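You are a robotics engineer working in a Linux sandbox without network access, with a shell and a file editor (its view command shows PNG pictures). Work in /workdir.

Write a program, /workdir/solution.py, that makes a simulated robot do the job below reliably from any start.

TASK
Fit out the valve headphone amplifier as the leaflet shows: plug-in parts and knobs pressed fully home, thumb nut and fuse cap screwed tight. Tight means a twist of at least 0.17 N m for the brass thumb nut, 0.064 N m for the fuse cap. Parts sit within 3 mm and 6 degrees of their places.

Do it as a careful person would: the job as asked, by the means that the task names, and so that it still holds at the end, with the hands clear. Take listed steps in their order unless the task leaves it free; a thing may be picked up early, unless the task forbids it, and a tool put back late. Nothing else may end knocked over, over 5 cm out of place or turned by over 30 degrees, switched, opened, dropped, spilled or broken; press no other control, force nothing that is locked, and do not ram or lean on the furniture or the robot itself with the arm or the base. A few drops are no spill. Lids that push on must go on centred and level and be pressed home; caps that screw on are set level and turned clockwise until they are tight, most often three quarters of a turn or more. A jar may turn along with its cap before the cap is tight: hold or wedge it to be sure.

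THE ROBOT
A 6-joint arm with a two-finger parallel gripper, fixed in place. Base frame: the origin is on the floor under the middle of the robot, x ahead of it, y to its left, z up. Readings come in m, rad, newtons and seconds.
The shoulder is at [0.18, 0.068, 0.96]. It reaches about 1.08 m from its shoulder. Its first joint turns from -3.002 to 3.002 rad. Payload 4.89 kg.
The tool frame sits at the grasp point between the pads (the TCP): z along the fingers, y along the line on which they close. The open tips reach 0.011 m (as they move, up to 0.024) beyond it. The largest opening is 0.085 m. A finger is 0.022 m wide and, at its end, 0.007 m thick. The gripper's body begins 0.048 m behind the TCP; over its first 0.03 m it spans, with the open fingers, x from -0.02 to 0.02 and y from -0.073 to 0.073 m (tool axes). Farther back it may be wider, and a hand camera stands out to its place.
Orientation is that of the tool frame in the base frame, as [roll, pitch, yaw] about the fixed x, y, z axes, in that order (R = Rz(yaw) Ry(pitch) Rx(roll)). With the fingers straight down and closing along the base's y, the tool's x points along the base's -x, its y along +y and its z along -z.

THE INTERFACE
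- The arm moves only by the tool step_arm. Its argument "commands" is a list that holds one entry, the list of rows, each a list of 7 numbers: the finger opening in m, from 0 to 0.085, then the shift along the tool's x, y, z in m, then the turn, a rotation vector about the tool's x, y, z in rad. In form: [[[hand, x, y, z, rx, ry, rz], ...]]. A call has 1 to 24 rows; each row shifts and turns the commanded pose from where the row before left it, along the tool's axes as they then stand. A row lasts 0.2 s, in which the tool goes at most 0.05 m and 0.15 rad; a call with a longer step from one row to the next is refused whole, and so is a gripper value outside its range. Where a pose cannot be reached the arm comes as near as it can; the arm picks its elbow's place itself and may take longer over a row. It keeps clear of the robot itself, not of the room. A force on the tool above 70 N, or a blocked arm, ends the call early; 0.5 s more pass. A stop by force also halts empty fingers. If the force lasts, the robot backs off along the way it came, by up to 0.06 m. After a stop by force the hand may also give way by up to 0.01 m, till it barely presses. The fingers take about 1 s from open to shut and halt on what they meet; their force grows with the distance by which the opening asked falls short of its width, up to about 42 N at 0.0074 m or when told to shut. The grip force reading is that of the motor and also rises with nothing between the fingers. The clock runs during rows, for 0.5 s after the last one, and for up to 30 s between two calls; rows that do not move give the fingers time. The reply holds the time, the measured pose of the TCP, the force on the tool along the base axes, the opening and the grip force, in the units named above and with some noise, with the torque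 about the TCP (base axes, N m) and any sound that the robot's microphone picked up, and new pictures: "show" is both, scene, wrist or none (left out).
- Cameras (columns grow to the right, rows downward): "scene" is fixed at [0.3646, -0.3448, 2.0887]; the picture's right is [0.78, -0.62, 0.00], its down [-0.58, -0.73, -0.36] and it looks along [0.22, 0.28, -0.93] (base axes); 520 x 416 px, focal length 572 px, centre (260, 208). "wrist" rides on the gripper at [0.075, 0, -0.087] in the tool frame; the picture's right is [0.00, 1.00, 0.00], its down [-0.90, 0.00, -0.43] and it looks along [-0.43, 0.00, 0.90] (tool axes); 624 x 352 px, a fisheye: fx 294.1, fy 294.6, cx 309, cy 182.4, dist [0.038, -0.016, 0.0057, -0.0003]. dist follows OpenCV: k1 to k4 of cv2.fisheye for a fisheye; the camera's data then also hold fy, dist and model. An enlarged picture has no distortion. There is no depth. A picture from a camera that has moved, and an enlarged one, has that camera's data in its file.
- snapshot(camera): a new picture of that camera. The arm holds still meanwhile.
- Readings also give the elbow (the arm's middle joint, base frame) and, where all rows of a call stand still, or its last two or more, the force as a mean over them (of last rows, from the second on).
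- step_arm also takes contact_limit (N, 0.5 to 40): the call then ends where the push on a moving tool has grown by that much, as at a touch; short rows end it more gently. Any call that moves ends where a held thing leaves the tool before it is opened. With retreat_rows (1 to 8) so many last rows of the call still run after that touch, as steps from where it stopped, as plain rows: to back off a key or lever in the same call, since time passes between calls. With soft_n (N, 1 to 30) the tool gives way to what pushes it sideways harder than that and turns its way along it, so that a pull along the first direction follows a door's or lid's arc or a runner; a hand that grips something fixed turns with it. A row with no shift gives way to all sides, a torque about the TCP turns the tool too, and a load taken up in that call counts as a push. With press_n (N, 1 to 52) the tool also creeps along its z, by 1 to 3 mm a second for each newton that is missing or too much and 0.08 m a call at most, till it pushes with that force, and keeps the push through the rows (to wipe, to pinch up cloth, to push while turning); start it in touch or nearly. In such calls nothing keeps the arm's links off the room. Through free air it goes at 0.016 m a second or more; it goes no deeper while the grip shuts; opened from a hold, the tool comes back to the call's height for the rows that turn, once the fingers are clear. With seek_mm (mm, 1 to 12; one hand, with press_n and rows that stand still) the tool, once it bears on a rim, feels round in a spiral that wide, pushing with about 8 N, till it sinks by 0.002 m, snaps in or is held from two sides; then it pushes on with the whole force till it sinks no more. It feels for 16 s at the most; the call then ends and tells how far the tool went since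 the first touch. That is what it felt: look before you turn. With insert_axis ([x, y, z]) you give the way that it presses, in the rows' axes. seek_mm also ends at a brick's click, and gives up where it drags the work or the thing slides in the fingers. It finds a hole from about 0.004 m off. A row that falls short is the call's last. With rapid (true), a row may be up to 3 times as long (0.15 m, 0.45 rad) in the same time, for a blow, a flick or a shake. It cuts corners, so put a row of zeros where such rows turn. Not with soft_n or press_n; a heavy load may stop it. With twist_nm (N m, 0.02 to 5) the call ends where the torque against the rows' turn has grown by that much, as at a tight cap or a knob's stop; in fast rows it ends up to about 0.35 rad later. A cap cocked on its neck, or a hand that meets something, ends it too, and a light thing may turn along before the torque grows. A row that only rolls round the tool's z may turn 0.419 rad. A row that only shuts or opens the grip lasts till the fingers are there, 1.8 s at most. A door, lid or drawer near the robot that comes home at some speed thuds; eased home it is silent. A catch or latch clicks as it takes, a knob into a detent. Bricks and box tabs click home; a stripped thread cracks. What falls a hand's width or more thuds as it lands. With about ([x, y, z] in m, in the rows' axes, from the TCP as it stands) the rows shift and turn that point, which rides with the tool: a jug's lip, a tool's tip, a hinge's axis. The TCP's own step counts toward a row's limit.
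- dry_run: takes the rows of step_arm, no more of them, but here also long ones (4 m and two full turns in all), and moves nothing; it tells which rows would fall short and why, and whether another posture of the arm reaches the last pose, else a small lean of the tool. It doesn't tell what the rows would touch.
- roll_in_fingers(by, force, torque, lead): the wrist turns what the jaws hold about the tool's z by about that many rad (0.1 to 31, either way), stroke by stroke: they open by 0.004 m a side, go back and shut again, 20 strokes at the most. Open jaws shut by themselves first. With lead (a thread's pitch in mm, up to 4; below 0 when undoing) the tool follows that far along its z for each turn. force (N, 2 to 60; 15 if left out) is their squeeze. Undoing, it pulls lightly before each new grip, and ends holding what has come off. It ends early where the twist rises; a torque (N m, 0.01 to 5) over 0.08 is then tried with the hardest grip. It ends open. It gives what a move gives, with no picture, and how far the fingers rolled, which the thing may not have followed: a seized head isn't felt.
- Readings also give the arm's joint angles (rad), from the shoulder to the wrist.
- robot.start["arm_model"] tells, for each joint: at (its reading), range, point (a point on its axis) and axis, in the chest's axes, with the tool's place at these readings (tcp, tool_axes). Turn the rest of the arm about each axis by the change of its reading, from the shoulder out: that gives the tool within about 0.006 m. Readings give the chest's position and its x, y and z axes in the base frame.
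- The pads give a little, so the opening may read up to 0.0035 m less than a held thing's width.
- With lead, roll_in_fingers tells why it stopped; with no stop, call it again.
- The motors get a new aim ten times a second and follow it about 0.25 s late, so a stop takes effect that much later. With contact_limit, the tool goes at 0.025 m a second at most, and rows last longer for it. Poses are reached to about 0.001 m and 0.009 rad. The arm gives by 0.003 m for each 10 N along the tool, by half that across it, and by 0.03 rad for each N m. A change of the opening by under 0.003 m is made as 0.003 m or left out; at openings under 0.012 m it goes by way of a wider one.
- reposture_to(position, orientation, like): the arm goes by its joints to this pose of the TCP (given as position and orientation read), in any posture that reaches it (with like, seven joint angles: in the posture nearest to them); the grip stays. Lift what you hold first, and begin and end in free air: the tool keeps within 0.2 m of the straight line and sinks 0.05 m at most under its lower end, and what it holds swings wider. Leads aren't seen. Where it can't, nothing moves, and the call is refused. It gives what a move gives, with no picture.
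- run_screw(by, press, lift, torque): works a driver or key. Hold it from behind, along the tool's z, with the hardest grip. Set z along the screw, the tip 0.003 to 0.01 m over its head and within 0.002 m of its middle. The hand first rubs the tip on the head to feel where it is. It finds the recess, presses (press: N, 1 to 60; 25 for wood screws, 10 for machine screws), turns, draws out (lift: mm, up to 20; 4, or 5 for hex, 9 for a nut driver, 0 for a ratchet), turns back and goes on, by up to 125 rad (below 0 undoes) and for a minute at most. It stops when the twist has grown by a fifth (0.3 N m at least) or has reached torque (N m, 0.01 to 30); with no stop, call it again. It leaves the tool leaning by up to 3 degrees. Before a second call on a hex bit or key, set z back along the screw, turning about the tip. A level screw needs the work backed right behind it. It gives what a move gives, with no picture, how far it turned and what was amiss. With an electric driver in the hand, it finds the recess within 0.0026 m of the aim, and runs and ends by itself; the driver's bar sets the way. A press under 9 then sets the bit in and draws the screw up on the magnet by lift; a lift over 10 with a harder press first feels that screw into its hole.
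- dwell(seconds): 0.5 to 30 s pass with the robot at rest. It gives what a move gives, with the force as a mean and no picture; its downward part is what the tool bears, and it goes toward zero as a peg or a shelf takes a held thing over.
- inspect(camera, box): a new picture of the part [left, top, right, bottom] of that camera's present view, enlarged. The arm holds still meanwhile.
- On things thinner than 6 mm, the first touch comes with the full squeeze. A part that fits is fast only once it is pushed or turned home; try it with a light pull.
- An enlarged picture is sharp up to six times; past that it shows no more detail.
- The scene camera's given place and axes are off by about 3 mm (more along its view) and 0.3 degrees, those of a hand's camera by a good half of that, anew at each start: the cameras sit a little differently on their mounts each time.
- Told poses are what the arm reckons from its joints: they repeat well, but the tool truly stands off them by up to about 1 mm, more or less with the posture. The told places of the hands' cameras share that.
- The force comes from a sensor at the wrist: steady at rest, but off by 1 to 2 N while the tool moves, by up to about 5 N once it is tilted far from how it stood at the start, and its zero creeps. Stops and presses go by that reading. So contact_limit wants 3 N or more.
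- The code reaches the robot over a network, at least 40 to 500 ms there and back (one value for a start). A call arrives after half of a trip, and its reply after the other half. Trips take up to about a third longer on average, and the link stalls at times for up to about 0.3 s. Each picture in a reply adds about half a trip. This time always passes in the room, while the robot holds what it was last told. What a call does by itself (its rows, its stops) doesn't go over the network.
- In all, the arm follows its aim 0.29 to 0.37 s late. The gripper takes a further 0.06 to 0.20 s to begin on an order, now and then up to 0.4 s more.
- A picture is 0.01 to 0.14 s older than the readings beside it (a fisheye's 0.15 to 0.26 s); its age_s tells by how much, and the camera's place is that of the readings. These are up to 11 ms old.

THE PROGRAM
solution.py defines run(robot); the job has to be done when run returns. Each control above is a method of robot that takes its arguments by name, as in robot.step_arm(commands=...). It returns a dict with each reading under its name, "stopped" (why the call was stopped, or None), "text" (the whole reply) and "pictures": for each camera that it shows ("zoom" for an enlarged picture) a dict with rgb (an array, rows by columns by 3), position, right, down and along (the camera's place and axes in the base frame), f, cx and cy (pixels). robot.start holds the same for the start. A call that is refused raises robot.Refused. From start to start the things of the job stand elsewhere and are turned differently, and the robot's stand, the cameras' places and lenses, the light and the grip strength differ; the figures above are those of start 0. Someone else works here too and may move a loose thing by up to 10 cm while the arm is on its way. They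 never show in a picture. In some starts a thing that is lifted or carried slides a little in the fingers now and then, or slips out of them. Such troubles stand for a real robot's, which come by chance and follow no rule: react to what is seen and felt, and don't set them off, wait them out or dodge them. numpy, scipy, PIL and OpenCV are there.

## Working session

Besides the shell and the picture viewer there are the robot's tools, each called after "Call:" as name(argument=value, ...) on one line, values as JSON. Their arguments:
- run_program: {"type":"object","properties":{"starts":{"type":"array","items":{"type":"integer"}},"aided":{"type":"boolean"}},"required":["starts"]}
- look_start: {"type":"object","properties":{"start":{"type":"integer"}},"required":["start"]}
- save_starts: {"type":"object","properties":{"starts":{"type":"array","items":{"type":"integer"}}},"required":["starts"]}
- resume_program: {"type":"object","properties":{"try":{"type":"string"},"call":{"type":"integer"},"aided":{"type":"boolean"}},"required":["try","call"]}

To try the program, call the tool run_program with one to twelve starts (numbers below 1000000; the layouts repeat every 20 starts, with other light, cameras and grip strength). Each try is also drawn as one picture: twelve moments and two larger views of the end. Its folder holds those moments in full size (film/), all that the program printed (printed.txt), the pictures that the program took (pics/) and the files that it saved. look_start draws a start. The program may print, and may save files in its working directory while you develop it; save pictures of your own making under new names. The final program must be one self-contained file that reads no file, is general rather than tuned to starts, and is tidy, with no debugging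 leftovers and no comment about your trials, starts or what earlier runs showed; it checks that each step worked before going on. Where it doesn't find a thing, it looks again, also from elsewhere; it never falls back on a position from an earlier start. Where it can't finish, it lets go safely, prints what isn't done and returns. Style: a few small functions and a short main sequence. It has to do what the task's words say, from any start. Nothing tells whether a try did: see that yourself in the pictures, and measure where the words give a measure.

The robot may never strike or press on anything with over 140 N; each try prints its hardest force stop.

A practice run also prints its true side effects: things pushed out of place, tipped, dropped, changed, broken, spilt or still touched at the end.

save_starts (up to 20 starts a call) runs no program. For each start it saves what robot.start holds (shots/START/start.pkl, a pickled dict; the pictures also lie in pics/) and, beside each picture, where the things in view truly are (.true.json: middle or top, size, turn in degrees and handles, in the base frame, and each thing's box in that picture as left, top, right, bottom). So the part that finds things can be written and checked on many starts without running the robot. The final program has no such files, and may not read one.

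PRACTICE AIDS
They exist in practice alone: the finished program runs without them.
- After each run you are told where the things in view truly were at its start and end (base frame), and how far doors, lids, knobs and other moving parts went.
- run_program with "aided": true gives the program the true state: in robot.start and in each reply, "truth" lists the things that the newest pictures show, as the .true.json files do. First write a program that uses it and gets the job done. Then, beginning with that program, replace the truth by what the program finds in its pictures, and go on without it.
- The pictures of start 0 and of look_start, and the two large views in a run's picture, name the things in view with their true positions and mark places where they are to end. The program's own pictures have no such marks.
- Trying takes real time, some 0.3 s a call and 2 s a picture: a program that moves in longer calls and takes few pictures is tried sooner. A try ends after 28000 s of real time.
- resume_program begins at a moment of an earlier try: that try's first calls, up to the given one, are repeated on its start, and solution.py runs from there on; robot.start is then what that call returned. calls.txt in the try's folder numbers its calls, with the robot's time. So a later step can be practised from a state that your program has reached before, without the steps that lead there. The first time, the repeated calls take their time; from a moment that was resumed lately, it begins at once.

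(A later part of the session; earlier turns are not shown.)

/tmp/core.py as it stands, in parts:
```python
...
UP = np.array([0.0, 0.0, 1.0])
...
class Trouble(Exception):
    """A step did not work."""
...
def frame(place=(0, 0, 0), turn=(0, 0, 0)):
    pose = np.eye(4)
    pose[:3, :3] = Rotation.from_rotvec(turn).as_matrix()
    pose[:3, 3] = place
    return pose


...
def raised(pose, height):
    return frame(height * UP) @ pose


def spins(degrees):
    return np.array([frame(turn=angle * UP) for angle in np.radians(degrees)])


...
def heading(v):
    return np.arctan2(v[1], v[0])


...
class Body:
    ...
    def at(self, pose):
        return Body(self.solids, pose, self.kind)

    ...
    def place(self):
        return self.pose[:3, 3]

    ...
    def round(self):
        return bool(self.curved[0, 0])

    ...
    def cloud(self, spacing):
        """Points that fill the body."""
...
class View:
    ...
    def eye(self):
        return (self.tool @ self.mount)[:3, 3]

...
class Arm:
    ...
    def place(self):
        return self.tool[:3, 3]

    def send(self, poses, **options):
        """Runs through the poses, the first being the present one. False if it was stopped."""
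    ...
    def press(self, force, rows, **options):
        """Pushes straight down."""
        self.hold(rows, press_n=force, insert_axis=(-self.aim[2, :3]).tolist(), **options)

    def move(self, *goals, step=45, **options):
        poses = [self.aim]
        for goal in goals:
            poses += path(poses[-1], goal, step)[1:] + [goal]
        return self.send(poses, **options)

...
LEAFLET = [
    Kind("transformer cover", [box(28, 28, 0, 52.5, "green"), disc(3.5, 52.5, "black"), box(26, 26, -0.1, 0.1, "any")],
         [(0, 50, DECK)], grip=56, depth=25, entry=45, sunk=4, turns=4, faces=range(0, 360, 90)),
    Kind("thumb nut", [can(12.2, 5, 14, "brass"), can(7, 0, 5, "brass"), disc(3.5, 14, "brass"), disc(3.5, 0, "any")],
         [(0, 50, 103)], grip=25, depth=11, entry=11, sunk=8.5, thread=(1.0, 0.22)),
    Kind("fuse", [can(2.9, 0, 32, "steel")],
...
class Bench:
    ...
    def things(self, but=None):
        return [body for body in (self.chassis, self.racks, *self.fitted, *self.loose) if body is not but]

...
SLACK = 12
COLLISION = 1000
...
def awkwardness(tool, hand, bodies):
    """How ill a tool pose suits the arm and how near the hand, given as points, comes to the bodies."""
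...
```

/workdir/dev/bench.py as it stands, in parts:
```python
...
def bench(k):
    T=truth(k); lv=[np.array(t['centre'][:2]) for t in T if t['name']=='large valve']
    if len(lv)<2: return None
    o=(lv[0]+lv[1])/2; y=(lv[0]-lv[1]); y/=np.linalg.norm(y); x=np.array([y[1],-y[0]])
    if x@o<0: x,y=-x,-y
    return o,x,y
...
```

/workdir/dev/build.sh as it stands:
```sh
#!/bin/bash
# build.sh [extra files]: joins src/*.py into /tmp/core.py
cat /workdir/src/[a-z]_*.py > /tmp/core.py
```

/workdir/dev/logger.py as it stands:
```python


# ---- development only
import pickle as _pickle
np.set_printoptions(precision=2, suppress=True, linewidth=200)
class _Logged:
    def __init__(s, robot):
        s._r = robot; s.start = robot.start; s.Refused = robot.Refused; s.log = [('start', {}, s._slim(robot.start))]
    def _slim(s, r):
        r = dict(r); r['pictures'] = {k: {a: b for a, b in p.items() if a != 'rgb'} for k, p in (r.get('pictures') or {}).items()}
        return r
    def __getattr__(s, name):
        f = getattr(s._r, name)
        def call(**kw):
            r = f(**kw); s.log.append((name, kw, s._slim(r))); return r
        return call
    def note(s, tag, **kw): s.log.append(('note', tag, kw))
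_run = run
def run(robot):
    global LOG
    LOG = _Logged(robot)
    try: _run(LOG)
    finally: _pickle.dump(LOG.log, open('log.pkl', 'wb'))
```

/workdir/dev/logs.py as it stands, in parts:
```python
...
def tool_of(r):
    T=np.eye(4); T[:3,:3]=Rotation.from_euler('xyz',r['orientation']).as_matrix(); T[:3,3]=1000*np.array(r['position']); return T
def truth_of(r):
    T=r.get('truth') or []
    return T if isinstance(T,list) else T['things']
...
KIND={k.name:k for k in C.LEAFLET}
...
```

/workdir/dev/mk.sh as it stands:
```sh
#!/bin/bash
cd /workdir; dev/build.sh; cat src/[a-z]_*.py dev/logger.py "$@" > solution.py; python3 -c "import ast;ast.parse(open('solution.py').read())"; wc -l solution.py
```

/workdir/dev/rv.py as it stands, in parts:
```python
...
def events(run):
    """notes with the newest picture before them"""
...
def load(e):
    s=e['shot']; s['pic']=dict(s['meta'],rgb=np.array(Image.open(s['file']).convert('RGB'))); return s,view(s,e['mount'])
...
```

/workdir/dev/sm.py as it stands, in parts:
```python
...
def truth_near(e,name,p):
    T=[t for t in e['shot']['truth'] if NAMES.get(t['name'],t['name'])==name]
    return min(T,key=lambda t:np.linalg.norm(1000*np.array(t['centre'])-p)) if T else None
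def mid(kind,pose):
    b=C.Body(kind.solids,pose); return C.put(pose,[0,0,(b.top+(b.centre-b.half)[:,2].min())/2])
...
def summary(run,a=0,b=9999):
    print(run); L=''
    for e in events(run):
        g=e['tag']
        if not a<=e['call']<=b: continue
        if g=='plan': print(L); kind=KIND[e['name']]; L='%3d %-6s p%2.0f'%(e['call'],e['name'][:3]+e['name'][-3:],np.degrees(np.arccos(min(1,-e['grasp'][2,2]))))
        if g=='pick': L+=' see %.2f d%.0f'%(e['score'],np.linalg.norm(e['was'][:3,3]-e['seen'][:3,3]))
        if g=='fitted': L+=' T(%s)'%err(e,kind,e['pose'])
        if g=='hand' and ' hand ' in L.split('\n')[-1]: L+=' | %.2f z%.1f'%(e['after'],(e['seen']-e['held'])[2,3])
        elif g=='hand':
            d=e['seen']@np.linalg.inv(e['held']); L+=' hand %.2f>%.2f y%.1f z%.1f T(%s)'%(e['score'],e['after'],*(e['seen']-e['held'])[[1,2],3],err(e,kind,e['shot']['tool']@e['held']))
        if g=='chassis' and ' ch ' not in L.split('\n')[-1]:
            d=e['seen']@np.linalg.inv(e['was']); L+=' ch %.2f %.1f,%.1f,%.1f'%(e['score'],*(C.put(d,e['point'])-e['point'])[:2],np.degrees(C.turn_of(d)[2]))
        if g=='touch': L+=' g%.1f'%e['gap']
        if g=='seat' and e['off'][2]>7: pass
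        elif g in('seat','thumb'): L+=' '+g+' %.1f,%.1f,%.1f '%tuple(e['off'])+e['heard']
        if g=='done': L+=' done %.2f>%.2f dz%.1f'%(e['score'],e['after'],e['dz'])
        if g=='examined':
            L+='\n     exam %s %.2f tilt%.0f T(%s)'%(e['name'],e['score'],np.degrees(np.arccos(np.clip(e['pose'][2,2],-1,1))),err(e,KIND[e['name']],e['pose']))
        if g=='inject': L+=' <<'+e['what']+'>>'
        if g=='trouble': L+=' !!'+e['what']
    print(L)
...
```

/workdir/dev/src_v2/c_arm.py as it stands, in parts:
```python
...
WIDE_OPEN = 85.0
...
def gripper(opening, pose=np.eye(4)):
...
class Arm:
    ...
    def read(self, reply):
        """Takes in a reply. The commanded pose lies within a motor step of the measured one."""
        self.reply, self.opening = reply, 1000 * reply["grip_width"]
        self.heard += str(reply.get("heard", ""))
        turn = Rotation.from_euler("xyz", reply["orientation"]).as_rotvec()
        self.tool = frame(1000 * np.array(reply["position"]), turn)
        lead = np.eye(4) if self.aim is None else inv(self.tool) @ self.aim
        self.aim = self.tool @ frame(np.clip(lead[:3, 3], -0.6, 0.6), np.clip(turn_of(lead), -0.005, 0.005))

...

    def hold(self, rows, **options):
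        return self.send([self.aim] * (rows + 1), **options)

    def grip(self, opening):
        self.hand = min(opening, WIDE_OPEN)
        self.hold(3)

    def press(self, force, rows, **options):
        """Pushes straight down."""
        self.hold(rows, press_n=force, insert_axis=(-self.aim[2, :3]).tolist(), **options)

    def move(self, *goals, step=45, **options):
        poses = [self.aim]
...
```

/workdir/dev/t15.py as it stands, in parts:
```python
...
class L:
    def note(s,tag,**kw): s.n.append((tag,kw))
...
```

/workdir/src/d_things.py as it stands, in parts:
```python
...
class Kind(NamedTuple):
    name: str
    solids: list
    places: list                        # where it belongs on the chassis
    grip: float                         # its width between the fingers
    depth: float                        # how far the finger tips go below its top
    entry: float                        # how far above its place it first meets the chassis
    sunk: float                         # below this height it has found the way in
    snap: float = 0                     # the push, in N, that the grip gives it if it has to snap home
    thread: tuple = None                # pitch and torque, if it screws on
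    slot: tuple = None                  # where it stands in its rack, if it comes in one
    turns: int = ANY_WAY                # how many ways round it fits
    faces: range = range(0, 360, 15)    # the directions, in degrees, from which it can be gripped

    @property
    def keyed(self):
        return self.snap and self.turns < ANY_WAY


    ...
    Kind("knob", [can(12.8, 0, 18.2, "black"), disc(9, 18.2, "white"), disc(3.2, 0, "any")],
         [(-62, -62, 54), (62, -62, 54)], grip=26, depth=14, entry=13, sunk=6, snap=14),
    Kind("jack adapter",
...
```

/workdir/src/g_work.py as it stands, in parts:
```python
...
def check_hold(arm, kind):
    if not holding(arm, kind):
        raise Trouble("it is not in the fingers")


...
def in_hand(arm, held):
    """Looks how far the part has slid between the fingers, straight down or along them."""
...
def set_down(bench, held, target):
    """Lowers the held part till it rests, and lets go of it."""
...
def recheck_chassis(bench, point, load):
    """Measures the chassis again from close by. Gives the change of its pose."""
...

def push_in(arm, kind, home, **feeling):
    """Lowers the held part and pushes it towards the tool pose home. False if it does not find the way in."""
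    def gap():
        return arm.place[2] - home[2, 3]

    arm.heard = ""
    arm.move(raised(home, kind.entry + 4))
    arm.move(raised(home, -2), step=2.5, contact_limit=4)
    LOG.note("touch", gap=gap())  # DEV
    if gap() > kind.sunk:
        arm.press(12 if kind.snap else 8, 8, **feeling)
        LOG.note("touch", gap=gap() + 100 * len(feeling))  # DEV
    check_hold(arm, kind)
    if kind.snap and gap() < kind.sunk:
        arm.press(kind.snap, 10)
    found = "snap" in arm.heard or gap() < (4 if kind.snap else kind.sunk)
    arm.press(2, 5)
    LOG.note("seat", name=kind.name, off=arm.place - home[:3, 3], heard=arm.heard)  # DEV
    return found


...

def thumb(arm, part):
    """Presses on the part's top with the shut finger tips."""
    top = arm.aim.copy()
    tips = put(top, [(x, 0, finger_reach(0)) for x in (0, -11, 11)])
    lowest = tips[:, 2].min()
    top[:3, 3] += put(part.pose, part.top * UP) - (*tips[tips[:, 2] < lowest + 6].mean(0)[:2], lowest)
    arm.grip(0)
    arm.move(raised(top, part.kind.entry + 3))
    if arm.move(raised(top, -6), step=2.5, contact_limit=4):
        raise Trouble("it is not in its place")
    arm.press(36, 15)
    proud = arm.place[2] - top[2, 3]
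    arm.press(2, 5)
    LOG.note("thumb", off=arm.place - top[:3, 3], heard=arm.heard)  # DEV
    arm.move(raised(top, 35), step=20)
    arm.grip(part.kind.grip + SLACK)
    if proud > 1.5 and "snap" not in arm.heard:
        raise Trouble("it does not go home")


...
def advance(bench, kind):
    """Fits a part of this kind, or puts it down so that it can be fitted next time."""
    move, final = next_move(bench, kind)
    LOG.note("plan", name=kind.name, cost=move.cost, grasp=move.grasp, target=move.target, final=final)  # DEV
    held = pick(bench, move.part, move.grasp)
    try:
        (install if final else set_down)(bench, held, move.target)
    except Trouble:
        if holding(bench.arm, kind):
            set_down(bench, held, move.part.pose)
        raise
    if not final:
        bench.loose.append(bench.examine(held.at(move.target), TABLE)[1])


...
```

```bash
cd /workdir/dev; cat > t21.py <<'E'
from rv import *
from sm import truth_near,mid
import sys
for r,a,b in (('016_start111',147,260),('016_start119',159,250),('016_start117',291,380),('016_start113',111,170)):
    print(r); n=0
    for e in events(r):
        g=e['tag']
        if g=='plan': kind=KIND[e['name']]
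        if not a<=e['call']<=b: continue
        if g=='hand':
            P=e['shot']['tool']@e['seen']; t=truth_near(e,kind.name,mid(kind,P)); ch=[x for x in e['shot']['truth'] if 'chassis' in x['name']]
            err=(t['yaw']-ch[0]['yaw']+45)%90-45 if ch else None; n=0; held=e['seen']
        if g=='touch':
            n+=1
            if n==2:
                L=e['last']; T=tool_of(L); F=np.array(L['wrist_force']); M=np.array(L['moment']); ax=(T@held)[:3,3]
                M2=M+np.cross((T[:3,3]-ax)/1000,F)
                print('  call',e['call'],'err',err,'gap %.1f'%e['gap'],'F',F,'M',M,'Maxis %.3f'%M2[2])
E
python3 t21.py; python3 rv.py 016_start111 150 160 | cut -c1-200;  python3 rv.py 016_start119 0 9999 | grep -B12 -A3 "70 N\|force on" | cut -c1-220 | head -40
```

```text
016_start111
  call 160 err 3.0 gap 10.7 F [-0.2  2.7 11.8] M [ 0.13  0.13 -0.09] Maxis -0.089
  call 168 err -1.0 gap 7.3 F [-0.9  1.8 12. ] M [0.13 0.03 0.15] Maxis 0.151
  call 176 err 7.0 gap 10.6 F [ 0.1  0.9 11.5] M [ 0.08  0.06 -0.08] Maxis -0.080
  call 184 err -5.0 gap 10.7 F [-0.5  3.  11. ] M [0.12 0.12 0.1 ] Maxis 0.101
  call 192 err 12.0 gap 11.4 F [-0.7  3.  11.8] M [ 0.15  0.09 -0.03] Maxis -0.029
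  call 200 err -8.0 gap 11.1 F [-0.7  1.9 10.5] M [0.19 0.07 0.09] Maxis 0.091
  call 208 err 16.0 gap 12.3 F [-0.8  2.3 12.2] M [0.21 0.08 0.01] Maxis 0.011
  call 216 err -12.0 gap 12.0 F [-0.6  2.8 12.1] M [0.07 0.09 0.01] Maxis 0.011
  call 224 err 20.0 gap 11.9 F [-0.6  2.6 12.1] M [0.19 0.13 0.01] Maxis 0.010
  call 232 err -16.0 gap 11.8 F [-0.2  2.6 11.8] M [0.18 0.17 0.  ] Maxis 0.001
  call 240 err 24.0 gap 12.0 F [-1.4  2.4 12.1] M [ 0.17 -0.01  0.01] Maxis 0.011
  call 248 err -20.0 gap 11.9 F [-1.2  2.9 11.7] M [0.08 0.01 0.03] Maxis 0.032
  call 256 err 28.0 gap 12.4 F [-0.3  2.  11.9] M [0.26 0.16 0.01] Maxis 0.010
016_start119
  call 172 err -11.0 gap 10.8 F [-1.8  0.7 13.1] M [0.   0.01 0.15] Maxis 0.151
  call 180 err -15.0 gap 12.1 F [-1.8  0.7 11.8] M [-0.05  0.11  0.01] Maxis 0.011
  call 188 err -7.0 gap 11.2 F [-0.2 -1.4 12.1] M [-0.07 -0.02  0.08] Maxis 0.080
  call 196 err -18.0 gap 11.9 F [-2.9  0.5 13. ] M [-0.05  0.12  0.01] Maxis 0.011
  call 204 err -2.0 gap 10.7 F [-2.7  0.4 11.4] M [-0.04  0.05  0.09] Maxis 0.091
  call 212 err -22.0 gap 11.8 F [-2.4  0.1 11.2] M [0.03 0.09 0.08] Maxis 0.080
  call 220 err 2.0 gap 10.7 F [-1.9  0.1 13.1] M [ 0.05  0.08 -0.06] Maxis -0.059
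  call 228 err -26.0 gap 12.1 F [-2.8  0.5 11.4] M [-0.02  0.05  0.02] Maxis 0.021
  call 236 err 6.0 gap 10.8 F [ 0.4  0.6 10.6] M [ 0.04 -0.03 -0.12] Maxis -0.120
  call 244 err -31.0 gap 12.1 F [-2.5  0.2 10.9] M [0.03 0.08 0.02] Maxis 0.020
016_start117
  call 304 err 12.0 gap 13.0 F [ 0.6  0.9 10.5] M [ 0.25  0.21 -0.07] Maxis -0.069
  call 312 err 8.0 gap 12.8 F [ 1.6  1.1 11.6] M [ 0.1   0.02 -0.08] Maxis -0.080
  call 320 err 15.0 gap 12.3 F [-0.9  0.5 11.2] M [0.13 0.17 0.02] Maxis 0.020
  call 328 err 4.0 gap 11.9 F [ 1.6  0.8 11.7] M [-0.03  0.05 -0.18] Maxis -0.180
  call 336 err 19.0 gap 13.2 F [-1.1  1.3 11.5] M [ 0.24 -0.01  0.01] Maxis 0.010
  call 344 err -1.0 gap 10.6 F [ 0.8  0.5 11.4] M [0.16 0.09 0.12] Maxis 0.121
  call 352 err 23.0 gap 12.3 F [ 0.5  2.1 10.4] M [0.08 0.18 0.  ] Maxis 0.002
  call 360 err -4.0 gap 12.6 F [ 1.3  1.  12.3] M [-0.08 -0.04  0.16] Maxis 0.161
  call 368 err 27.0 gap 14.4 F [-1.   1.3 10.3] M [-0.05  0.12  0.01] Maxis 0.011
  call 376 err -8.0 gap 13.0 F [ 0.8  1.6 12. ] M [0.11 0.17 0.  ] Maxis 0.002
016_start113
  call 125 err 14.0 gap 10.5 F [ 1.7 -0.2 13. ] M [0.32 0.62 0.12] Maxis 0.132
  call 133 err 10.0 gap 9.3 F [ 4.  -0.6 12.3] M [ 0.39  0.35 -0.07] Maxis -0.038
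  call 141 err 18.0 gap 10.2 F [ 2.6  0.1 11.3] M [0.18 0.48 0.14] Maxis 0.162
  call 149 err 6.0 gap 9.1 F [ 2.  -0.6 12.5] M [0.14 0.45 0.13] Maxis 0.143
  call 157 err 22.0 gap 10.2 F [ 2.1  0.2 10.4] M [0.19 0.47 0.05] Maxis 0.067
  call 165 err 2.0 gap 4.6 F [ 1.  -1.9 10.9] M [0.19 0.44 0.01] Maxis -0.004
150 step 2 {} t 530.3 [ 367.6 -706.9  861.9] F [-0.1, 0.4, -0.5] w 33.2  
151 step 2 {'contact_limit': 6} t 532.7 [ 367.6 -707.1  828.5] F [0.9, 0.3, -0.3] w 33.2  
152 step 3 {} t 534.5 [ 367.7 -707.1  828.6] F [0.4, 0.1, 0.5] w 20.4  
153 step 4 {'contact_limit': 15} t 536.6 [ 368.2 -707.5  854.1] F [0.5, 0.7, 0.1] w 20.4  
    note travel {'height': 865.0}
154 step 16 {} t 541.0 [ 446.2 -646.4  889.8] F [0.5, 0.3, -1.0] w 20.4  
    note inject {'what': 'twist -2.9'}
155 step 2 {} t 542.3 [ 446.2 -646.4  889.7] F [0.2, -0.5, -0.8] w 20.4  
156 inspect
    note hand {'name': 'small valve', 'score': 0.74, 'after': 0.82}
157 inspect
    note chassis {'score': 0.89, 'point': array([ 445.95, -647.51,  805.  ])}
158 step 2 {} t 545.0 [ 446.2 -646.5  873.6] F [0.4, 0.2, -0.2] w 20.4  
159 step 8 {'contact_limit': 4} t 546.5 [ 446.3 -646.6  869.6] F [0.8, -0.3, 0.4] w 20.4  stopped in row 4: the force on the tool changed by as much as was asked; the commanded pose now lies on the ro
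    note touch {'gap': 10.76}
160 step 8 {'press_n': 12} t 548.9 [ 446.2 -646.8  869.5] F [-0.2, 2.7, 11.8] w 20.4  
    note touch {'gap': 10.66}
22 step 2 {} t 53.3 [547.   31.7 821.1] F [-0.9, 0.1, 0.1] w 68.4  
23 step 2 {'contact_limit': 6} t 55.6 [547.3  31.6 788.2] F [-0.2, 0.6, 0.3] w 68.4  
24 step 3 {} t 57.4 [547.2  31.7 788.3] F [0.2, 0.3, 0.4] w 56.1  
25 step 4 {'contact_limit': 15} t 59.2 [547.   31.7 807.9] F [-1.1, 0.0, -1.1] w 56.1  
    note travel {'height': 925.0}
26 step 21 {} t 65.3 [822.1 -54.7 902.9] F [-0.9, -0.1, -1.1] w 56.1  
27 step 2 {} t 66.5 [823.4 -54.5 902.7] F [-1.1, -0.1, -1.0] w 56.1  
28 inspect
    note hand {'name': 'transformer cover', 'score': 0.86, 'after': 0.88}
29 inspect
    note chassis {'score': 0.89, 'point': array([823.11, -54.48, 790.  ])}
30 step 2 {} t 69.0 [823.2 -54.6 886.6] F [-0.4, 0.3, -0.6] w 56.1  
31 step 22 {'contact_limit': 4} t 74.3 [823.  -54.7 838.1] F [0.0, 0.0, 0.6] w 56.1  stopped in row 22: the force on the tool changed by as much as was asked; the commanded pose now lies on the row's line, as far along a
    note touch {'gap': 0.5}
32 step 5 {'press_n': 2} t 76.1 [823.  -54.7 838.1] F [-0.2, -0.2, 0.5] w 56.1  
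    note seat {'name': 'transformer cover', 'off': array([-0.32, -0.43,  0.5 ]), 'heard': ''}
--
38 step 2 {} t 85.9 [623.6 -87.5 786.3] F [-1.1, -0.2, 0.3] w 37.2  
39 step 2 {'contact_limit': 6} t 87.6 [623.6 -87.6 766.9] F [-0.5, -0.6, 0.3] w 37.2  
40 step 3 {} t 89.4 [623.5 -87.6 767. ] F [-0.4, -0.9, 0.4] w 25.2  
41 step 4 {'contact_limit': 15} t 91.2 [623.6 -87.2 786.9] F [-0.4, 0.1, -0.3] w 25.2  
    note travel {'height': 850.0}
42 step 16 {} t 95.3 [823.4 -53.9 901.3] F [-0.5, 0.2, -0.7] w 25.2  
43 step 2 {} t 96.5 [823.3 -53.9 901.3] F [-0.7, -0.1, -0.9] w 25.2  
44 inspect
    note hand {'name': 'thumb nut', 'score': 0.78, 'after': 0.84}
45 inspect
    note chassis {'score': 0.91, 'point': array([823.47, -54.25, 843.  ])}
46 step 2 {} t 98.7 [823.2 -54.1 884.4] F [-0.9, 0.3, 0.0] w 25.2  
47 step 8 {'contact_limit': 4} t 100.5 [823.8 -54.2 875.7] F [-0.7, -0.2, 0.4] w 25.2  stopped in row 6: the force on the tool changed by as much as was asked; the commanded pose now lies on the row's line, as far along 
    note touch {'gap': 6.1}
48 step 5 {'press_n': 2} t 102.3 [823.7 -54.2 875.7] F [2.3, 0.6, 2.3] w 25.2  
    note seat {'name': 'thumb nut', 'off': array([ 0.29, -0.13,  6.1 ]), 'heard': ''}
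--
57 step 2 {} t 284.3 [642.4 138.4 827.1] F [-0.6, 0.1, 0.3] w 18.9  
58 step 2 {'contact_limit': 6} t 285.9 [643.4 139.5 811.3] F [-0.8, -0.6, 0.5] w 18.9  
59 step 3 {} t 287.7 [643.4 139.5 811.3] F [-0.7, -0.4, 0.4] w 6.3  
60 step 5 {'contact_limit': 15} t 290.1 [643.1 139.3 847.1] F [-0.2, 0.4, 0.0] w 6.3  
    note travel {'height': 850.0}
61 step 15 {} t 294.0 [758.  -58.4 880.8] F [-0.7, 0.3, 0.4] w 6.3  Traceback (most recent call last):
  File "/workdir/dev/rv.py", line 26, in <module>
    if __name__=='__main__': calls(sys.argv[1],*map(int,sys.argv[2:]))
                             ~~~~~^^^^^^^^^^^^^^^^^^^^^^^^^^^^^^^^^^^^
  File "/workdir/dev/rv.py", line 24, in calls
    if 'position' in r: print(c,name[:4],len(kw['commands'][0]) if 'commands' in kw else '',o,'t',r['t'],1000*np.array(r['position']),'F',r['wrist_force'],'w %.1f'%(1000*r['grip_width']),r.get('heard',''),(r['stopped'] or '')[:150])
                        ~~~~~^^^^^^^^^^^^^^^^^^^^^^^^^^^^^^^^^^^^^^^^^^^^^^^^^^^^^^^^^^^^^^^^^^^^^^^^^^^^^^^^^^^^^^^^^^^^^^^^^^^^^^^^^^^^^^^^^^^^^^^^^^^^^^^^^^^^^^^^^^^^^^^^^^^^^^^^^^^^^^^^^^^^^^^^^^^^^^^^^^^^^^^^^^^^^^^^^^^^^^^^^^^
BrokenPipeError: [Errno 32] Broken pipe
```

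```bash
cd /workdir/dev; python3 - <<'E'
from rv import *
for run,call,name,inj in (('016_start111',157,'small valve',-2.9),):
    for e in events(run):
        if e['call']>call: break
        if e['tag']=='plan': target=e['target']
        if e['tag']=='hand': held=e['seen']
        if e['tag']=='chassis': ch=e['seen']@np.linalg.inv(e['was'])
    print(repr(dict(name=name,held=(held@C.spins([-inj])[0]).tolist(),target=(ch@target).tolist())),file=open('exp_state.txt','w'))
for n,kw,r in pickle.load(open('/workdir/runs/016_start119/log.pkl','rb')):
    if n!='note' and r.get('stopped') and 'as was asked' not in r['stopped']: print(n,{k:v for k,v in kw.items() if k!='commands'},r['t'],r['stopped'][:200])
E
cat > exp_twist.py <<E
STATE = $(cat exp_state.txt)
E
cat >> exp_twist.py <<'E'
def run(robot):
    global LOG
    LOG = _Logged(robot)
    arm = Arm(LOG); arm.hand = 0
    kind = [k for k in LEAFLET if k.name == STATE["name"]][0]
    held, target = np.array(STATE["held"]), np.array(STATE["target"])
    def say(tag):
        P = inv(target) @ arm.tool @ held
        print("   %s xyz %s yaw %.1f tilt %.1f F %s M %s %s %s" % (tag, P[:3, 3].round(1), np.degrees(heading(P[:3, 0])), np.degrees(np.arccos(min(1, P[2, 2]))), arm.reply["wrist_force"], arm.reply["moment"], arm.reply.get("heard", ""), (arm.reply["stopped"] or "")[:70]))
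    def start(err):
        home = target @ spins([err])[0] @ inv(held)
        arm.move(raised(arm.aim, max(0, home[2, 3] + kind.entry + 6 - arm.place[2])), step=5)
        arm.move(raised(home, kind.entry + 4))
        arm.move(raised(home, -2), step=2.5, contact_limit=4)
    def sweep(degrees, **o):
        c = target[:3, 3]
        arm.send(list(frame(c) @ spins(degrees) @ frame(-c) @ arm.aim), insert_axis=(-arm.aim[2, :3]).tolist(), **o)
    for err, soft in ((5, 1), (-5, 3)):
        print("soft", err, soft); start(err)
        try:
            arm.press(12, 15, soft_n=soft); say("soft")
        except robot.Refused as r: print("refused", r)
    for err, rate, nm, f in ((6, -1, 0.08, 10), (-15, 1, 0.08, 10), (20, -2, 0.08, 10), (-6, 1, 0.15, 12), (5, 1, 0.08, 10)):
        print("sweep", err, rate, nm); start(err); arm.press(f, 5); say("press")
        sweep(np.arange(25) * rate, press_n=f, twist_nm=nm); say("swept")
        arm.press(12, 5); say("press")
    for err in (7, -3):
        print("servo", err); start(err); arm.press(12, 5); say("press")
        for k in range(8):
            way = np.sign(arm.reply["moment"][2])
            sweep([0, way * 1.2] + [way * 1.2] * 3, press_n=12); say("step")
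            if (inv(target) @ arm.tool @ held)[2, 3] < 6.5: break
    start(0); arm.press(12, 5); say("zero")
    _pickle.dump(LOG.log, open("log.pkl", "wb"))
E
./mk.sh dev/exp_twist.py
```

```text
roll_in_fingers {'by': 31, 'force': 30, 'torque': 0.22, 'lead': 1.0} 273.7 the twist at the wrist rose to the torque asked for
roll_in_fingers {'by': 31, 'force': 30, 'torque': 0.1, 'lead': 2.0} 465.2 the twist at the wrist rose to the torque asked for
step_arm {'press_n': 12, 'insert_axis': [-0.003999989333341527, 0.004592600703694027, 0.9999814538800759], 'seek_mm': 4} 851.0 stopped in row 8: it sank and bears again, or is held from two sides; the commanded pose is now the measured one
step_arm {'press_n': 12, 'insert_axis': [-0.003999989333341476, 0.0005926488138772826, 0.9999918243929379], 'seek_mm': 4} 1268.8 stopped in row 8: it sank and bears again, or is held from two sides; the commanded pose is now the measured one
step_arm {'press_n': 38, 'insert_axis': [-0.002999995500002624, -0.00040734456588375844, 0.9999954170382003]} 1551.5 stopped in row 10: the force on the tool passed its limit at 70 N (the readings are from after the stop); the commanded pose is now the measured one
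1167 solution.py
```

Call:
resume_program(try="016_start111", call=155, aided=true)

```text
start 111: the program ran to its end; ended at 647 s after 59 calls; force stops 0; side effects: am small is still touched; picture: runs/017_start111/film.png
truly, at the start (base frame, m): amplifier chassis middle [0.516, -0.565, 0.797], turned -127.0 degrees; valve screen middle [0.351, -0.526, 0.778], turned 121.0 degrees; valve screen middle [0.275, -0.479, 0.778], turned 71.0 degrees; transformer cover middle [0.758, -0.347, 0.766], turned -55.0 degrees; large valve middle [0.714, -0.445, 0.815], turned -135.0 degrees; small valve middle [0.672, -0.403, 0.796], turned -135.0 degrees; capacitor middle [0.615, -0.357, 0.786], turned 158.0 degrees; control knob middle [0.687, -0.481, 0.749], turned 138.0 degrees; large valve middle [0.41, -0.75, 0.815], turned -135.0 degrees; small valve middle [0.368, -0.707, 0.796], turned -135.0 degrees; capacitor middle [0.327, -0.666, 0.791], turned -135.0 degrees; control knob middle [0.304, -0.57, 0.749], turned 174.0 degrees; brass thumb nut middle [0.489, -0.392, 0.747], turned 52.0 degrees; fuse cap middle [0.371, -0.781, 0.752], turned 56.0 degrees; jack adapter middle [0.286, -0.626, 0.77], turned -135.0 degrees; rotor hub middle [0.103, -0.693, 0.76], turned -135.0 degrees
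truly, at the end (base frame, m): amplifier chassis middle [0.516, -0.565, 0.797], turned -127.0 degrees; valve screen middle [0.351, -0.526, 0.778], turned 121.0 degrees; valve screen middle [0.275, -0.479, 0.778], turned 71.0 degrees; transformer cover middle [0.556, -0.595, 0.816], turned -127.0 degrees; large valve middle [0.714, -0.445, 0.815], turned -135.0 degrees; small valve middle [0.574, -0.474, 0.828], turned 143.0 degrees; capacitor middle [0.484, -0.606, 0.822], turned -127.0 degrees; control knob middle [0.687, -0.481, 0.749], turned 138.0 degrees; large valve middle [0.41, -0.75, 0.815], turned -135.0 degrees; small valve middle [0.446, -0.647, 0.833], turned 144.0 degrees; capacitor middle [0.546, -0.522, 0.822], turned -127.0 degrees; control knob middle [0.304, -0.57, 0.749], turned 174.0 degrees; brass thumb nut middle [0.557, -0.595, 0.85], turned 38.0 degrees; fuse cap middle [0.505, -0.557, 0.816], turned 141.0 degrees; jack adapter middle [0.286, -0.626, 0.77], turned -135.0 degrees; amplifier leaflet middle [0.646, -0.754, 0.873], turned -134.0 degrees
s xyz [-0.4  0.7 12.7] yaw -15.0 tilt 0.1 F [-0.5, 3.2, 11.0] M [0.11, 0.13, -0.02]  
   swept xyz [ 0.4  0.2 11.2] yaw 1.4 tilt 0.3 F [0.7, 0.1, 4.5] M [0.07, 0.11, -0.1]  stopped in row 19: the torque grew by the amount asked; the commanded 
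   press xyz [ 0.4  0.2 11.2] yaw 1.4 tilt 0.3 F [-0.2, 1.9, 11.8] M [0.14, 0.11, -0.08]  
sweep 20 -2 0.08
   press xyz [ 0.2  0.1 12.7] yaw 19.7 tilt 0.2 F [0.2, 2.7, 9.7] M [0.08, 0.21, 0.0]  
   swept xyz [ 0.6 -0.6 11. ] yaw -2.1 tilt 0.3 F [-0.1, 0.8, 3.2] M [0.03, 0.01, 0.07]  stopped in row 12: the torque grew by the amount asked; the commanded 
   press xyz [ 0.6 -0.5 10. ] yaw -2.1 tilt 0.3 F [-0.8, 2.5, 9.5] M [0.08, 0.01, 0.07]  
sweep -6 1 0.15
   press xyz [ 1.3 -1.5 11.1] yaw -5.6 tilt 0.6 F [-0.8, -0.9, 12.0] M [-0.08, -0.15, 0.14]  
   swept xyz [ 0.9 -1.3  7.6] yaw -0.4 tilt 0.6 F [0.0, -0.1, 1.6] M [0.08, 0.0, -0.13]  stopped in row 8: the torque grew by the amount asked; the commanded p
   press xyz [ 0.8 -1.3  7.4] yaw -0.6 tilt 0.6 F [-0.3, 1.9, 11.7] M [0.19, 0.1, -0.09]  
sweep 5 1 0.08
   press xyz [ 1.2 -0.  11.4] yaw 4.5 tilt 0.3 F [-0.3, 2.0, 7.6] M [0.2, -0.01, -0.06]  
   swept xyz [ 0.7 -0.  11.5] yaw 10.9 tilt 0.2 F [0.8, -0.2, 0.5] M [-0.07, 0.1, -0.01]  stopped in row 8: the torque grew by the amount asked; the commanded p
   press xyz [ 0.7  0.  11.4] yaw 10.7 tilt 0.3 F [0.1, 2.7, 11.2] M [0.09, 0.22, -0.07]  
servo 7
   press xyz [ 0.4 -0.  11.3] yaw 6.7 tilt 0.2 F [0.1, 2.5, 11.8] M [0.13, 0.18, -0.06]  
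   step xyz [ 0.9  0.1 11.3] yaw 5.6 tilt 0.1 F [0.6, 1.6, 11.6] M [0.19, 0.08, -0.08]  
   step xyz [ 0.9 -0.2 11.2] yaw 4.4 tilt 0.2 F [-1.3, 2.9, 12.1] M [0.05, 0.04, -0.08]  
   step xyz [ 0.9 -0.5 11.2] yaw 3.3 tilt 0.2 F [-0.7, 3.3, 10.9] M [0.03, 0.08, -0.05]  
   step xyz [ 0.8 -0.3 11.2] yaw 2.0 tilt 0.2 F [-0.3, 3.0, 11.6] M [0.15, 0.14, -0.08]  
   step xyz [ 0.5 -0.1  8.6] yaw 0.8 tilt 0.2 F [0.3, 2.3, 10.5] M [0.16, 0.18, -0.04]  
   step xyz [ 0.5 -0.1  6.2] yaw -0.2 tilt 0.2 F [-0.1, 2.3, 10.0] M [0.1, 0.11, 0.0]  
servo -3
   press xyz [ 0.6 -0.3 11.1] yaw -3.0 tilt 0.2 F [0.7, 0.7, 11.5] M [0.05, -0.07, 0.11]  
   step xyz [ 0.6 -0.3 10.3] yaw -1.8 tilt 0.3 F [0.0, 1.7, 11.0] M [0.13, 0.12, 0.07]  
   step xyz [ 0.6 -0.3  6.6] yaw -0.6 tilt 0.3 F [1.0, 0.0, 8.4] M [-0.02, -0.05, 0.07]  
   step xyz [ 0.7 -0.3  6.1] yaw 0.3 tilt 0.2 F [0.1, 1.5, 11.4] M [0.09, -0.03, -0.1]  
   zero xyz [ 0.4 -0.3  6.2] yaw -0.1 tilt 0.1 F [0.5, 1.6, 9.8] M [-0.02, 0.09, -0.02]
```

```bash
cd /workdir; head -12 runs/017_start111/printed.txt; cd dev; python3 - <<'E'
import pickle,glob,numpy as np
for f in sorted(glob.glob('/workdir/runs/01[456]*/log.pkl')):
    L=[x for x in pickle.load(open(f,'rb')) if x[0]!='note']
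    for i,(n,kw,r) in enumerate(L):
        if kw.get('press_n')==38: print(f[-20:-8],[ (round(1000*x[2]['position'][2],1),x[2]['wrist_force'][2],x[2].get('heard')) for x in L[i-1:i+2]],r['t']-L[i-1][2]['t'],(r['stopped'] or '')[:40])
E
```

```text
soft 5 1
   soft xyz [ 0.8  0.1 10.5] yaw 4.1 tilt 0.5 F [2.6, 0.9, 11.6] M [0.03, 0.09, -0.07]  
soft -5 3
   soft xyz [-0.2  0.2 12.2] yaw -4.6 tilt 0.5 F [0.2, 2.6, 11.3] M [-0.05, 0.17, 0.11]  
sweep 6 -1 0.08
   press xyz [ 0.6  0.9 12. ] yaw 5.9 tilt 0.1 F [1.5, 0.6, 9.1] M [0.03, -0.05, -0.06]  
   swept xyz [ 0.4  0.8 10.6] yaw -1.7 tilt 0.3 F [-0.5, 0.2, 3.4] M [-0.03, -0.06, 0.08]  stopped in row 10: the torque grew by the amount asked; the commanded 
   press xyz [0.2 0.6 9.3] yaw -1.7 tilt 0.3 F [-1.1, 1.7, 10.6] M [0.08, -0.03, 0.06]  
sweep -15 1 0.08
   press xyz [-0.4  0.7 12.7] yaw -15.0 tilt 0.1 F [-0.5, 3.2, 11.0] M [0.11, 0.13, -0.02]  
   swept xyz [ 0.4  0.2 11.2] yaw 1.4 tilt 0.3 F [0.7, 0.1, 4.5] M [0.07, 0.11, -0.1]  stopped in row 19: the torque grew by the amount asked; the commanded 
   press xyz [ 0.4  0.2 11.2] yaw 1.4 tilt 0.3 F [-0.2, 1.9, 11.8] M [0.14, 0.11, -0.08]  
/014_start47 [(864.6, 10.4, None), (846.4, 37.7, 'snap'), (846.4, 2.7, None)] 3.0 
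/014_start48 [(865.8, 12.0, None), (846.4, 34.6, 'snap'), (846.4, 1.0, None)] 2.800000000000068 
/014_start49 [(863.6, 10.6, None), (846.1, 38.4, 'snap'), (846.1, 1.0, None)] 3.0 
/014_start52 [(865.0, 7.7, None), (846.1, 38.6, 'snap'), (846.2, 1.1, None)] 2.800000000000068 
/014_start54 [(862.7, 10.1, None), (846.0, 38.0, 'snap'), (846.0, 1.3, None)] 2.8999999999999773 
/014_start58 [(864.0, 7.8, None), (846.5, 36.2, 'snap'), (846.5, 2.1, None)] 2.7999999999999545 
/014_start62 [(863.7, 11.2, None), (845.3, 37.3, 'snap'), (845.3, 1.8, None)] 2.699999999999932 
/015_start51 [(869.8, -2.9, None), (846.0, 36.7, 'snap'), (846.0, 2.5, None)] 2.7999999999999545 
/015_start53 [(869.8, -4.2, None), (846.1, 38.2, 'snap'), (846.1, 2.2, None)] 2.7999999999999545 
/015_start55 [(871.0, 0.6, None), (845.9, 33.9, 'snap'), (846.0, 2.0, None)] 2.800000000000182 
/015_start57 [(864.6, 9.3, None), (847.0, 38.9, 'snap'), (847.0, 2.9, None)] 2.7999999999999545 
/015_start66 [(868.9, -3.5, None), (846.2, 36.9, 'snap'), (846.2, 2.2, None)] 2.6000000000000227 
016_start106 [(870.2, -0.6, None), (845.6, 36.1, 'snap'), (845.6, 1.6, None)] 2.699999999999932 
016_start110 [(864.6, 6.8, None), (846.9, 38.5, 'snap'), (846.9, 0.8, None)] 2.8999999999999773 
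016_start111 [(863.9, 9.3, None), (847.5, 37.8, 'snap'), (847.6, 1.0, None)] 2.7999999999999545 
016_start113 [(865.1, 10.8, None), (846.5, 37.4, 'snap'), (846.6, 1.2, None)] 2.800000000000182 
016_start116 [(869.2, -3.5, None), (845.9, 34.5, 'snap'), (846.0, 0.4, None)] 2.8999999999999773 
016_start117 [(869.4, -3.6, None), (845.4, 37.2, 'snap'), (845.4, 1.0, None)] 2.699999999999818 
016_start119 [(869.1, -2.4, None), (845.7, 0.7, 'snap'), (845.7, 1.0, None)] 2.5 stopped in row 10: the force on the tool
```

```bash
cd /workdir/dev; cat > t21.py <<'E'
from rv import *
from sm import truth_near,mid
for r,a,b in (('016_start113',111,170),('015_start55',280,300),('015_start55',366,385),('015_start57',107,125),('016_start119',133,158),('016_start110',106,135)):
    print(r); log=pickle.load(open(f'/workdir/runs/{r}/log.pkl','rb')); c=-1; prev=[]
    for name,kw,rep in log:
        if name=='note':
            if kw=='hand': held=rep['seen']
            continue
        c+=1
        if 'position' not in rep: 
            if rep.get('truth') and a<=c<=b:
                ch=[x for x in truth_of(rep) if 'chassis' in x['name']]; t=[x for x in truth_of(rep) if x['name']=='capacitor' and x['centre'][2]>0.84]
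                if ch and t: err=(t[0]['yaw']-ch[0]['yaw']+45)%90-45
            continue
        prev.append(rep)
        if a<=c<=b and kw.get('press_n')==12 and 'seek_mm' not in kw:
            def ax(L):
                T=tool_of(L); return np.array(L['moment'])+np.cross((T[:3,3]-(T@held)[:3,3])/1000,L['wrist_force'])
            print('  err',err,'base',prev[-3]['moment'],prev[-3]['wrist_force'],'now',rep['moment'],rep['wrist_force'],'axis %.3f'%(ax(rep)-ax(prev[-3]))[2],'raw %.2f'%(rep['moment'][2]-prev[-3]['moment'][2]))
E
python3 t21.py
```

```text
016_start113
  err 14.0 base [0.07, 0.3, 0.18] [3.0, -0.1, -1.3] now [0.32, 0.62, 0.12] [1.7, -0.2, 13.0] axis -0.072 raw -0.06
  err 10.0 base [0.1, 0.22, 0.11] [2.1, -0.6, -1.1] now [0.39, 0.35, -0.07] [4.0, -0.6, 12.3] axis -0.160 raw -0.18
  err 18.0 base [0.09, 0.26, 0.14] [2.5, -0.4, -1.0] now [0.18, 0.48, 0.14] [2.6, 0.1, 11.3] axis 0.010 raw 0.00
  err 6.0 base [0.11, 0.27, 0.2] [2.7, -0.4, -1.5] now [0.14, 0.45, 0.13] [2.0, -0.6, 12.5] axis -0.080 raw -0.07
  err 22.0 base [0.0, 0.22, 0.19] [2.2, 0.6, -1.0] now [0.19, 0.47, 0.05] [2.1, 0.2, 10.4] axis -0.146 raw -0.14
  err 2.0 base [0.13, 0.24, 0.17] [1.8, -0.1, -1.6] now [0.19, 0.44, 0.01] [1.0, -1.9, 10.9] axis -0.193 raw -0.16
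015_start55
  err 4.0 base [0.0, -0.23, -0.27] [-1.9, 0.0, -0.9] now [0.17, -0.17, -0.48] [-3.8, 1.9, 10.8] axis -0.242 raw -0.21
015_start55
  err 3.0 base [-0.09, -0.3, -0.34] [-2.4, 0.1, -0.1] now [0.18, -0.12, -0.39] [-4.6, 1.8, 11.5] axis -0.090 raw -0.05
015_start57
  err 4.0 base [-0.09, -0.18, -0.36] [-1.6, 3.0, -1.2] now [0.3, -0.32, -0.44] [-1.6, 5.6, 12.4] axis -0.110 raw -0.08
016_start119
  err 3.0 base [0.07, -0.06, 0.02] [-0.5, -0.5, 0.0] now [0.19, 0.15, -0.09] [-2.5, 2.9, 12.8] axis -0.111 raw -0.11
  err -2.0 base [-0.04, -0.05, 0.02] [-0.5, 0.2, 0.5] now [0.16, 0.02, 0.11] [0.6, 3.0, 11.4] axis 0.089 raw 0.09
016_start110
  err -6.0 base [0.16, 0.05, -0.01] [0.2, -1.1, 0.0] now [0.32, 0.09, 0.12] [-0.1, 0.7, 10.9] axis 0.130 raw 0.13
  err -9.0 base [0.16, 0.04, -0.02] [0.3, -1.1, 0.3] now [0.27, 0.08, 0.08] [-0.1, 0.9, 11.1] axis 0.100 raw 0.10
  err -1.0 base [0.16, 0.1, 0.0] [0.6, -1.2, 0.2] now [0.25, 0.04, 0.14] [0.2, -0.5, 3.6] axis 0.140 raw 0.14
```

```bash
cd /workdir; python3 - <<'E'
def sub(f,a,b,n=1):
    s=open(f).read(); assert s.count(a)>=1,(f,a); open(f,'w').write(s.replace(a,b) if n==0 else s.replace(a,b,n))
f='src/c_arm.py'
sub(f,'''    def hold(self, rows, **options):
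        return self.send([self.aim] * (rows + 1), **options)

    def grip(self, opening):
        self.hand = min(opening, WIDE_OPEN)
        self.hold(3)

    def press(self, force, rows, **options):
        """Pushes straight down."""
        self.hold(rows, press_n=force, insert_axis=(-self.aim[2, :3]).tolist(), **options)
''','''    def grip(self, opening):
        self.hand = min(opening, WIDE_OPEN)
        self.send([self.aim] * 4)

    def press(self, force, rows, change=np.eye(4), **options):
        """Pushes straight down, making the change of pose meanwhile."""
        down = (-self.aim[2, :3]).tolist()
        self.send([self.aim] + [change @ self.aim] * rows, press_n=force, insert_axis=down, **options)
''')
sub(f,'''        self.heard += str(reply.get("heard", ""))
''','''        self.heard, self.twist = self.heard + str(reply.get("heard", "")), reply["moment"][2]
''')
f='src/d_things.py'
sub(f,'snap=14)','snap=12)'); sub(f,'snap=38','snap=39')
f='src/g_work.py'; s=open(f).read()
a=s.index('def push_in'); b=s.index('def thumb')
s=s[:a]+'''def standing_proud(arm, held, target):
    return (arm.tool @ held.pose - target)[2, 3]


def twiddle(bench, held, target, step, idle):
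    """Turns the pressed part bit by bit, the way that its socket twists it. True once its pins are at their holes."""
    arm, hand = bench.arm, gripper(held.kind.grip + SLACK).cloud(10)
    for _ in range(32):
        LOG.note("twiddle", gap=standing_proud(arm, held, target), twist=arm.twist - idle, step=step)  # DEV
        if (arm.twist - idle) * np.sign(step) < -0.05:
            step *= -0.6
        if standing_proud(arm, held, target) < held.kind.sunk or abs(step) < 0.007:
            return True
        change = target @ frame(turn=step * UP) @ inv(target)
        if awkwardness(change @ arm.aim, hand, bench.things()) > COLLISION:
            break
        arm.press(12, 4, change)
    return False


def push_in(bench, held, target, way_round, **feeling):
    """Lowers the held part and pushes it into its place. False if it does not find the way in."""
    arm, kind, home = bench.arm, held.kind, target @ inv(held.pose)
    arm.move(*[raised(home, kind.entry + 4)] * 3)
    arm.heard, idle = "", arm.twist
    arm.move(raised(home, -2), step=2.5, contact_limit=4)
    LOG.note("touch", gap=standing_proud(arm, held, target))  # DEV
    if kind.snap or standing_proud(arm, held, target) > kind.sunk:
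        arm.press(12 if kind.snap else 8, 10, **feeling)
        LOG.note("touch", gap=standing_proud(arm, held, target) + 100 * len(feeling))  # DEV
    check_hold(arm, kind)
    if standing_proud(arm, held, target) < kind.sunk or kind.keyed and twiddle(bench, held, target, way_round, idle):
        for force in range(21, kind.snap + 1, 9):
            arm.press(force, 6)
    found = "snap" in arm.heard or standing_proud(arm, held, target) < (4 if kind.snap else kind.sunk)
    arm.press(2, 5)
    LOG.note("seat", name=kind.name, off=arm.place - home[:3, 3], heard=arm.heard)  # DEV
    return found


def seat(bench, held, target):
    """Gets the held part into its place, measuring both anew for each try. Gives the part as seated."""
    arm = bench.arm
    for feeling, way_round in product(({}, {"seek_mm": 4}), (0.026, -0.026)):
        arm.move(raised(target @ inv(held.pose), held.kind.entry + 20))
        held = in_hand(arm, held)
        target = recheck_chassis(bench, target[:3, 3], held.at(arm.tool @ held.pose)) @ target
        if push_in(bench, held, target, way_round, **feeling):
            return held.at(target)
        arm.move(raised(arm.aim, held.kind.entry + 20 - standing_proud(arm, held, target)), step=8)
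    raise Trouble("it does not go in")


'''+s[b:]
s=s.replace('''            set_down(bench, held, move.part.pose)
''','''            set_down(bench, held, move.part.pose)
            bench.loose.append(move.part)
''')
open(f,'w').write(s)
sub('src/d_things.py','snap: float = 0 ','snap: int = 0   ')
s=open('dev/sm.py').read()
s=s.replace("        if g=='inject'","        if g=='twiddle': L+=' %s%.1f/%d'%('+' if e['step']>0 else '-',e['gap'],100*e['twist'])\n        if g=='inject'")
open('dev/sm.py','w').write(s)
E
cat > dev/inj_twist.py <<'E'
_rng = np.random.default_rng()
_seat = seat
def seat(bench, held, target):
    if held.kind.keyed:
        a = _rng.uniform(-10, 10) if _rng.random() < 0.7 else _rng.uniform(-30, 30)
        LOG.note("inject", what="twist %.1f" % a)
        held = held.at(held.pose @ spins([a])[0])
    return _seat(bench, held, target)
_fit_all = fit_all
def fit_all(bench, kind):
    if kind.name not in ("thumb nut", "fuse", "fuse cap", "valve screen"): _fit_all(bench, kind)
E
dev/mk.sh dev/inj_twist.py
```

```text
1157 solution.py
```

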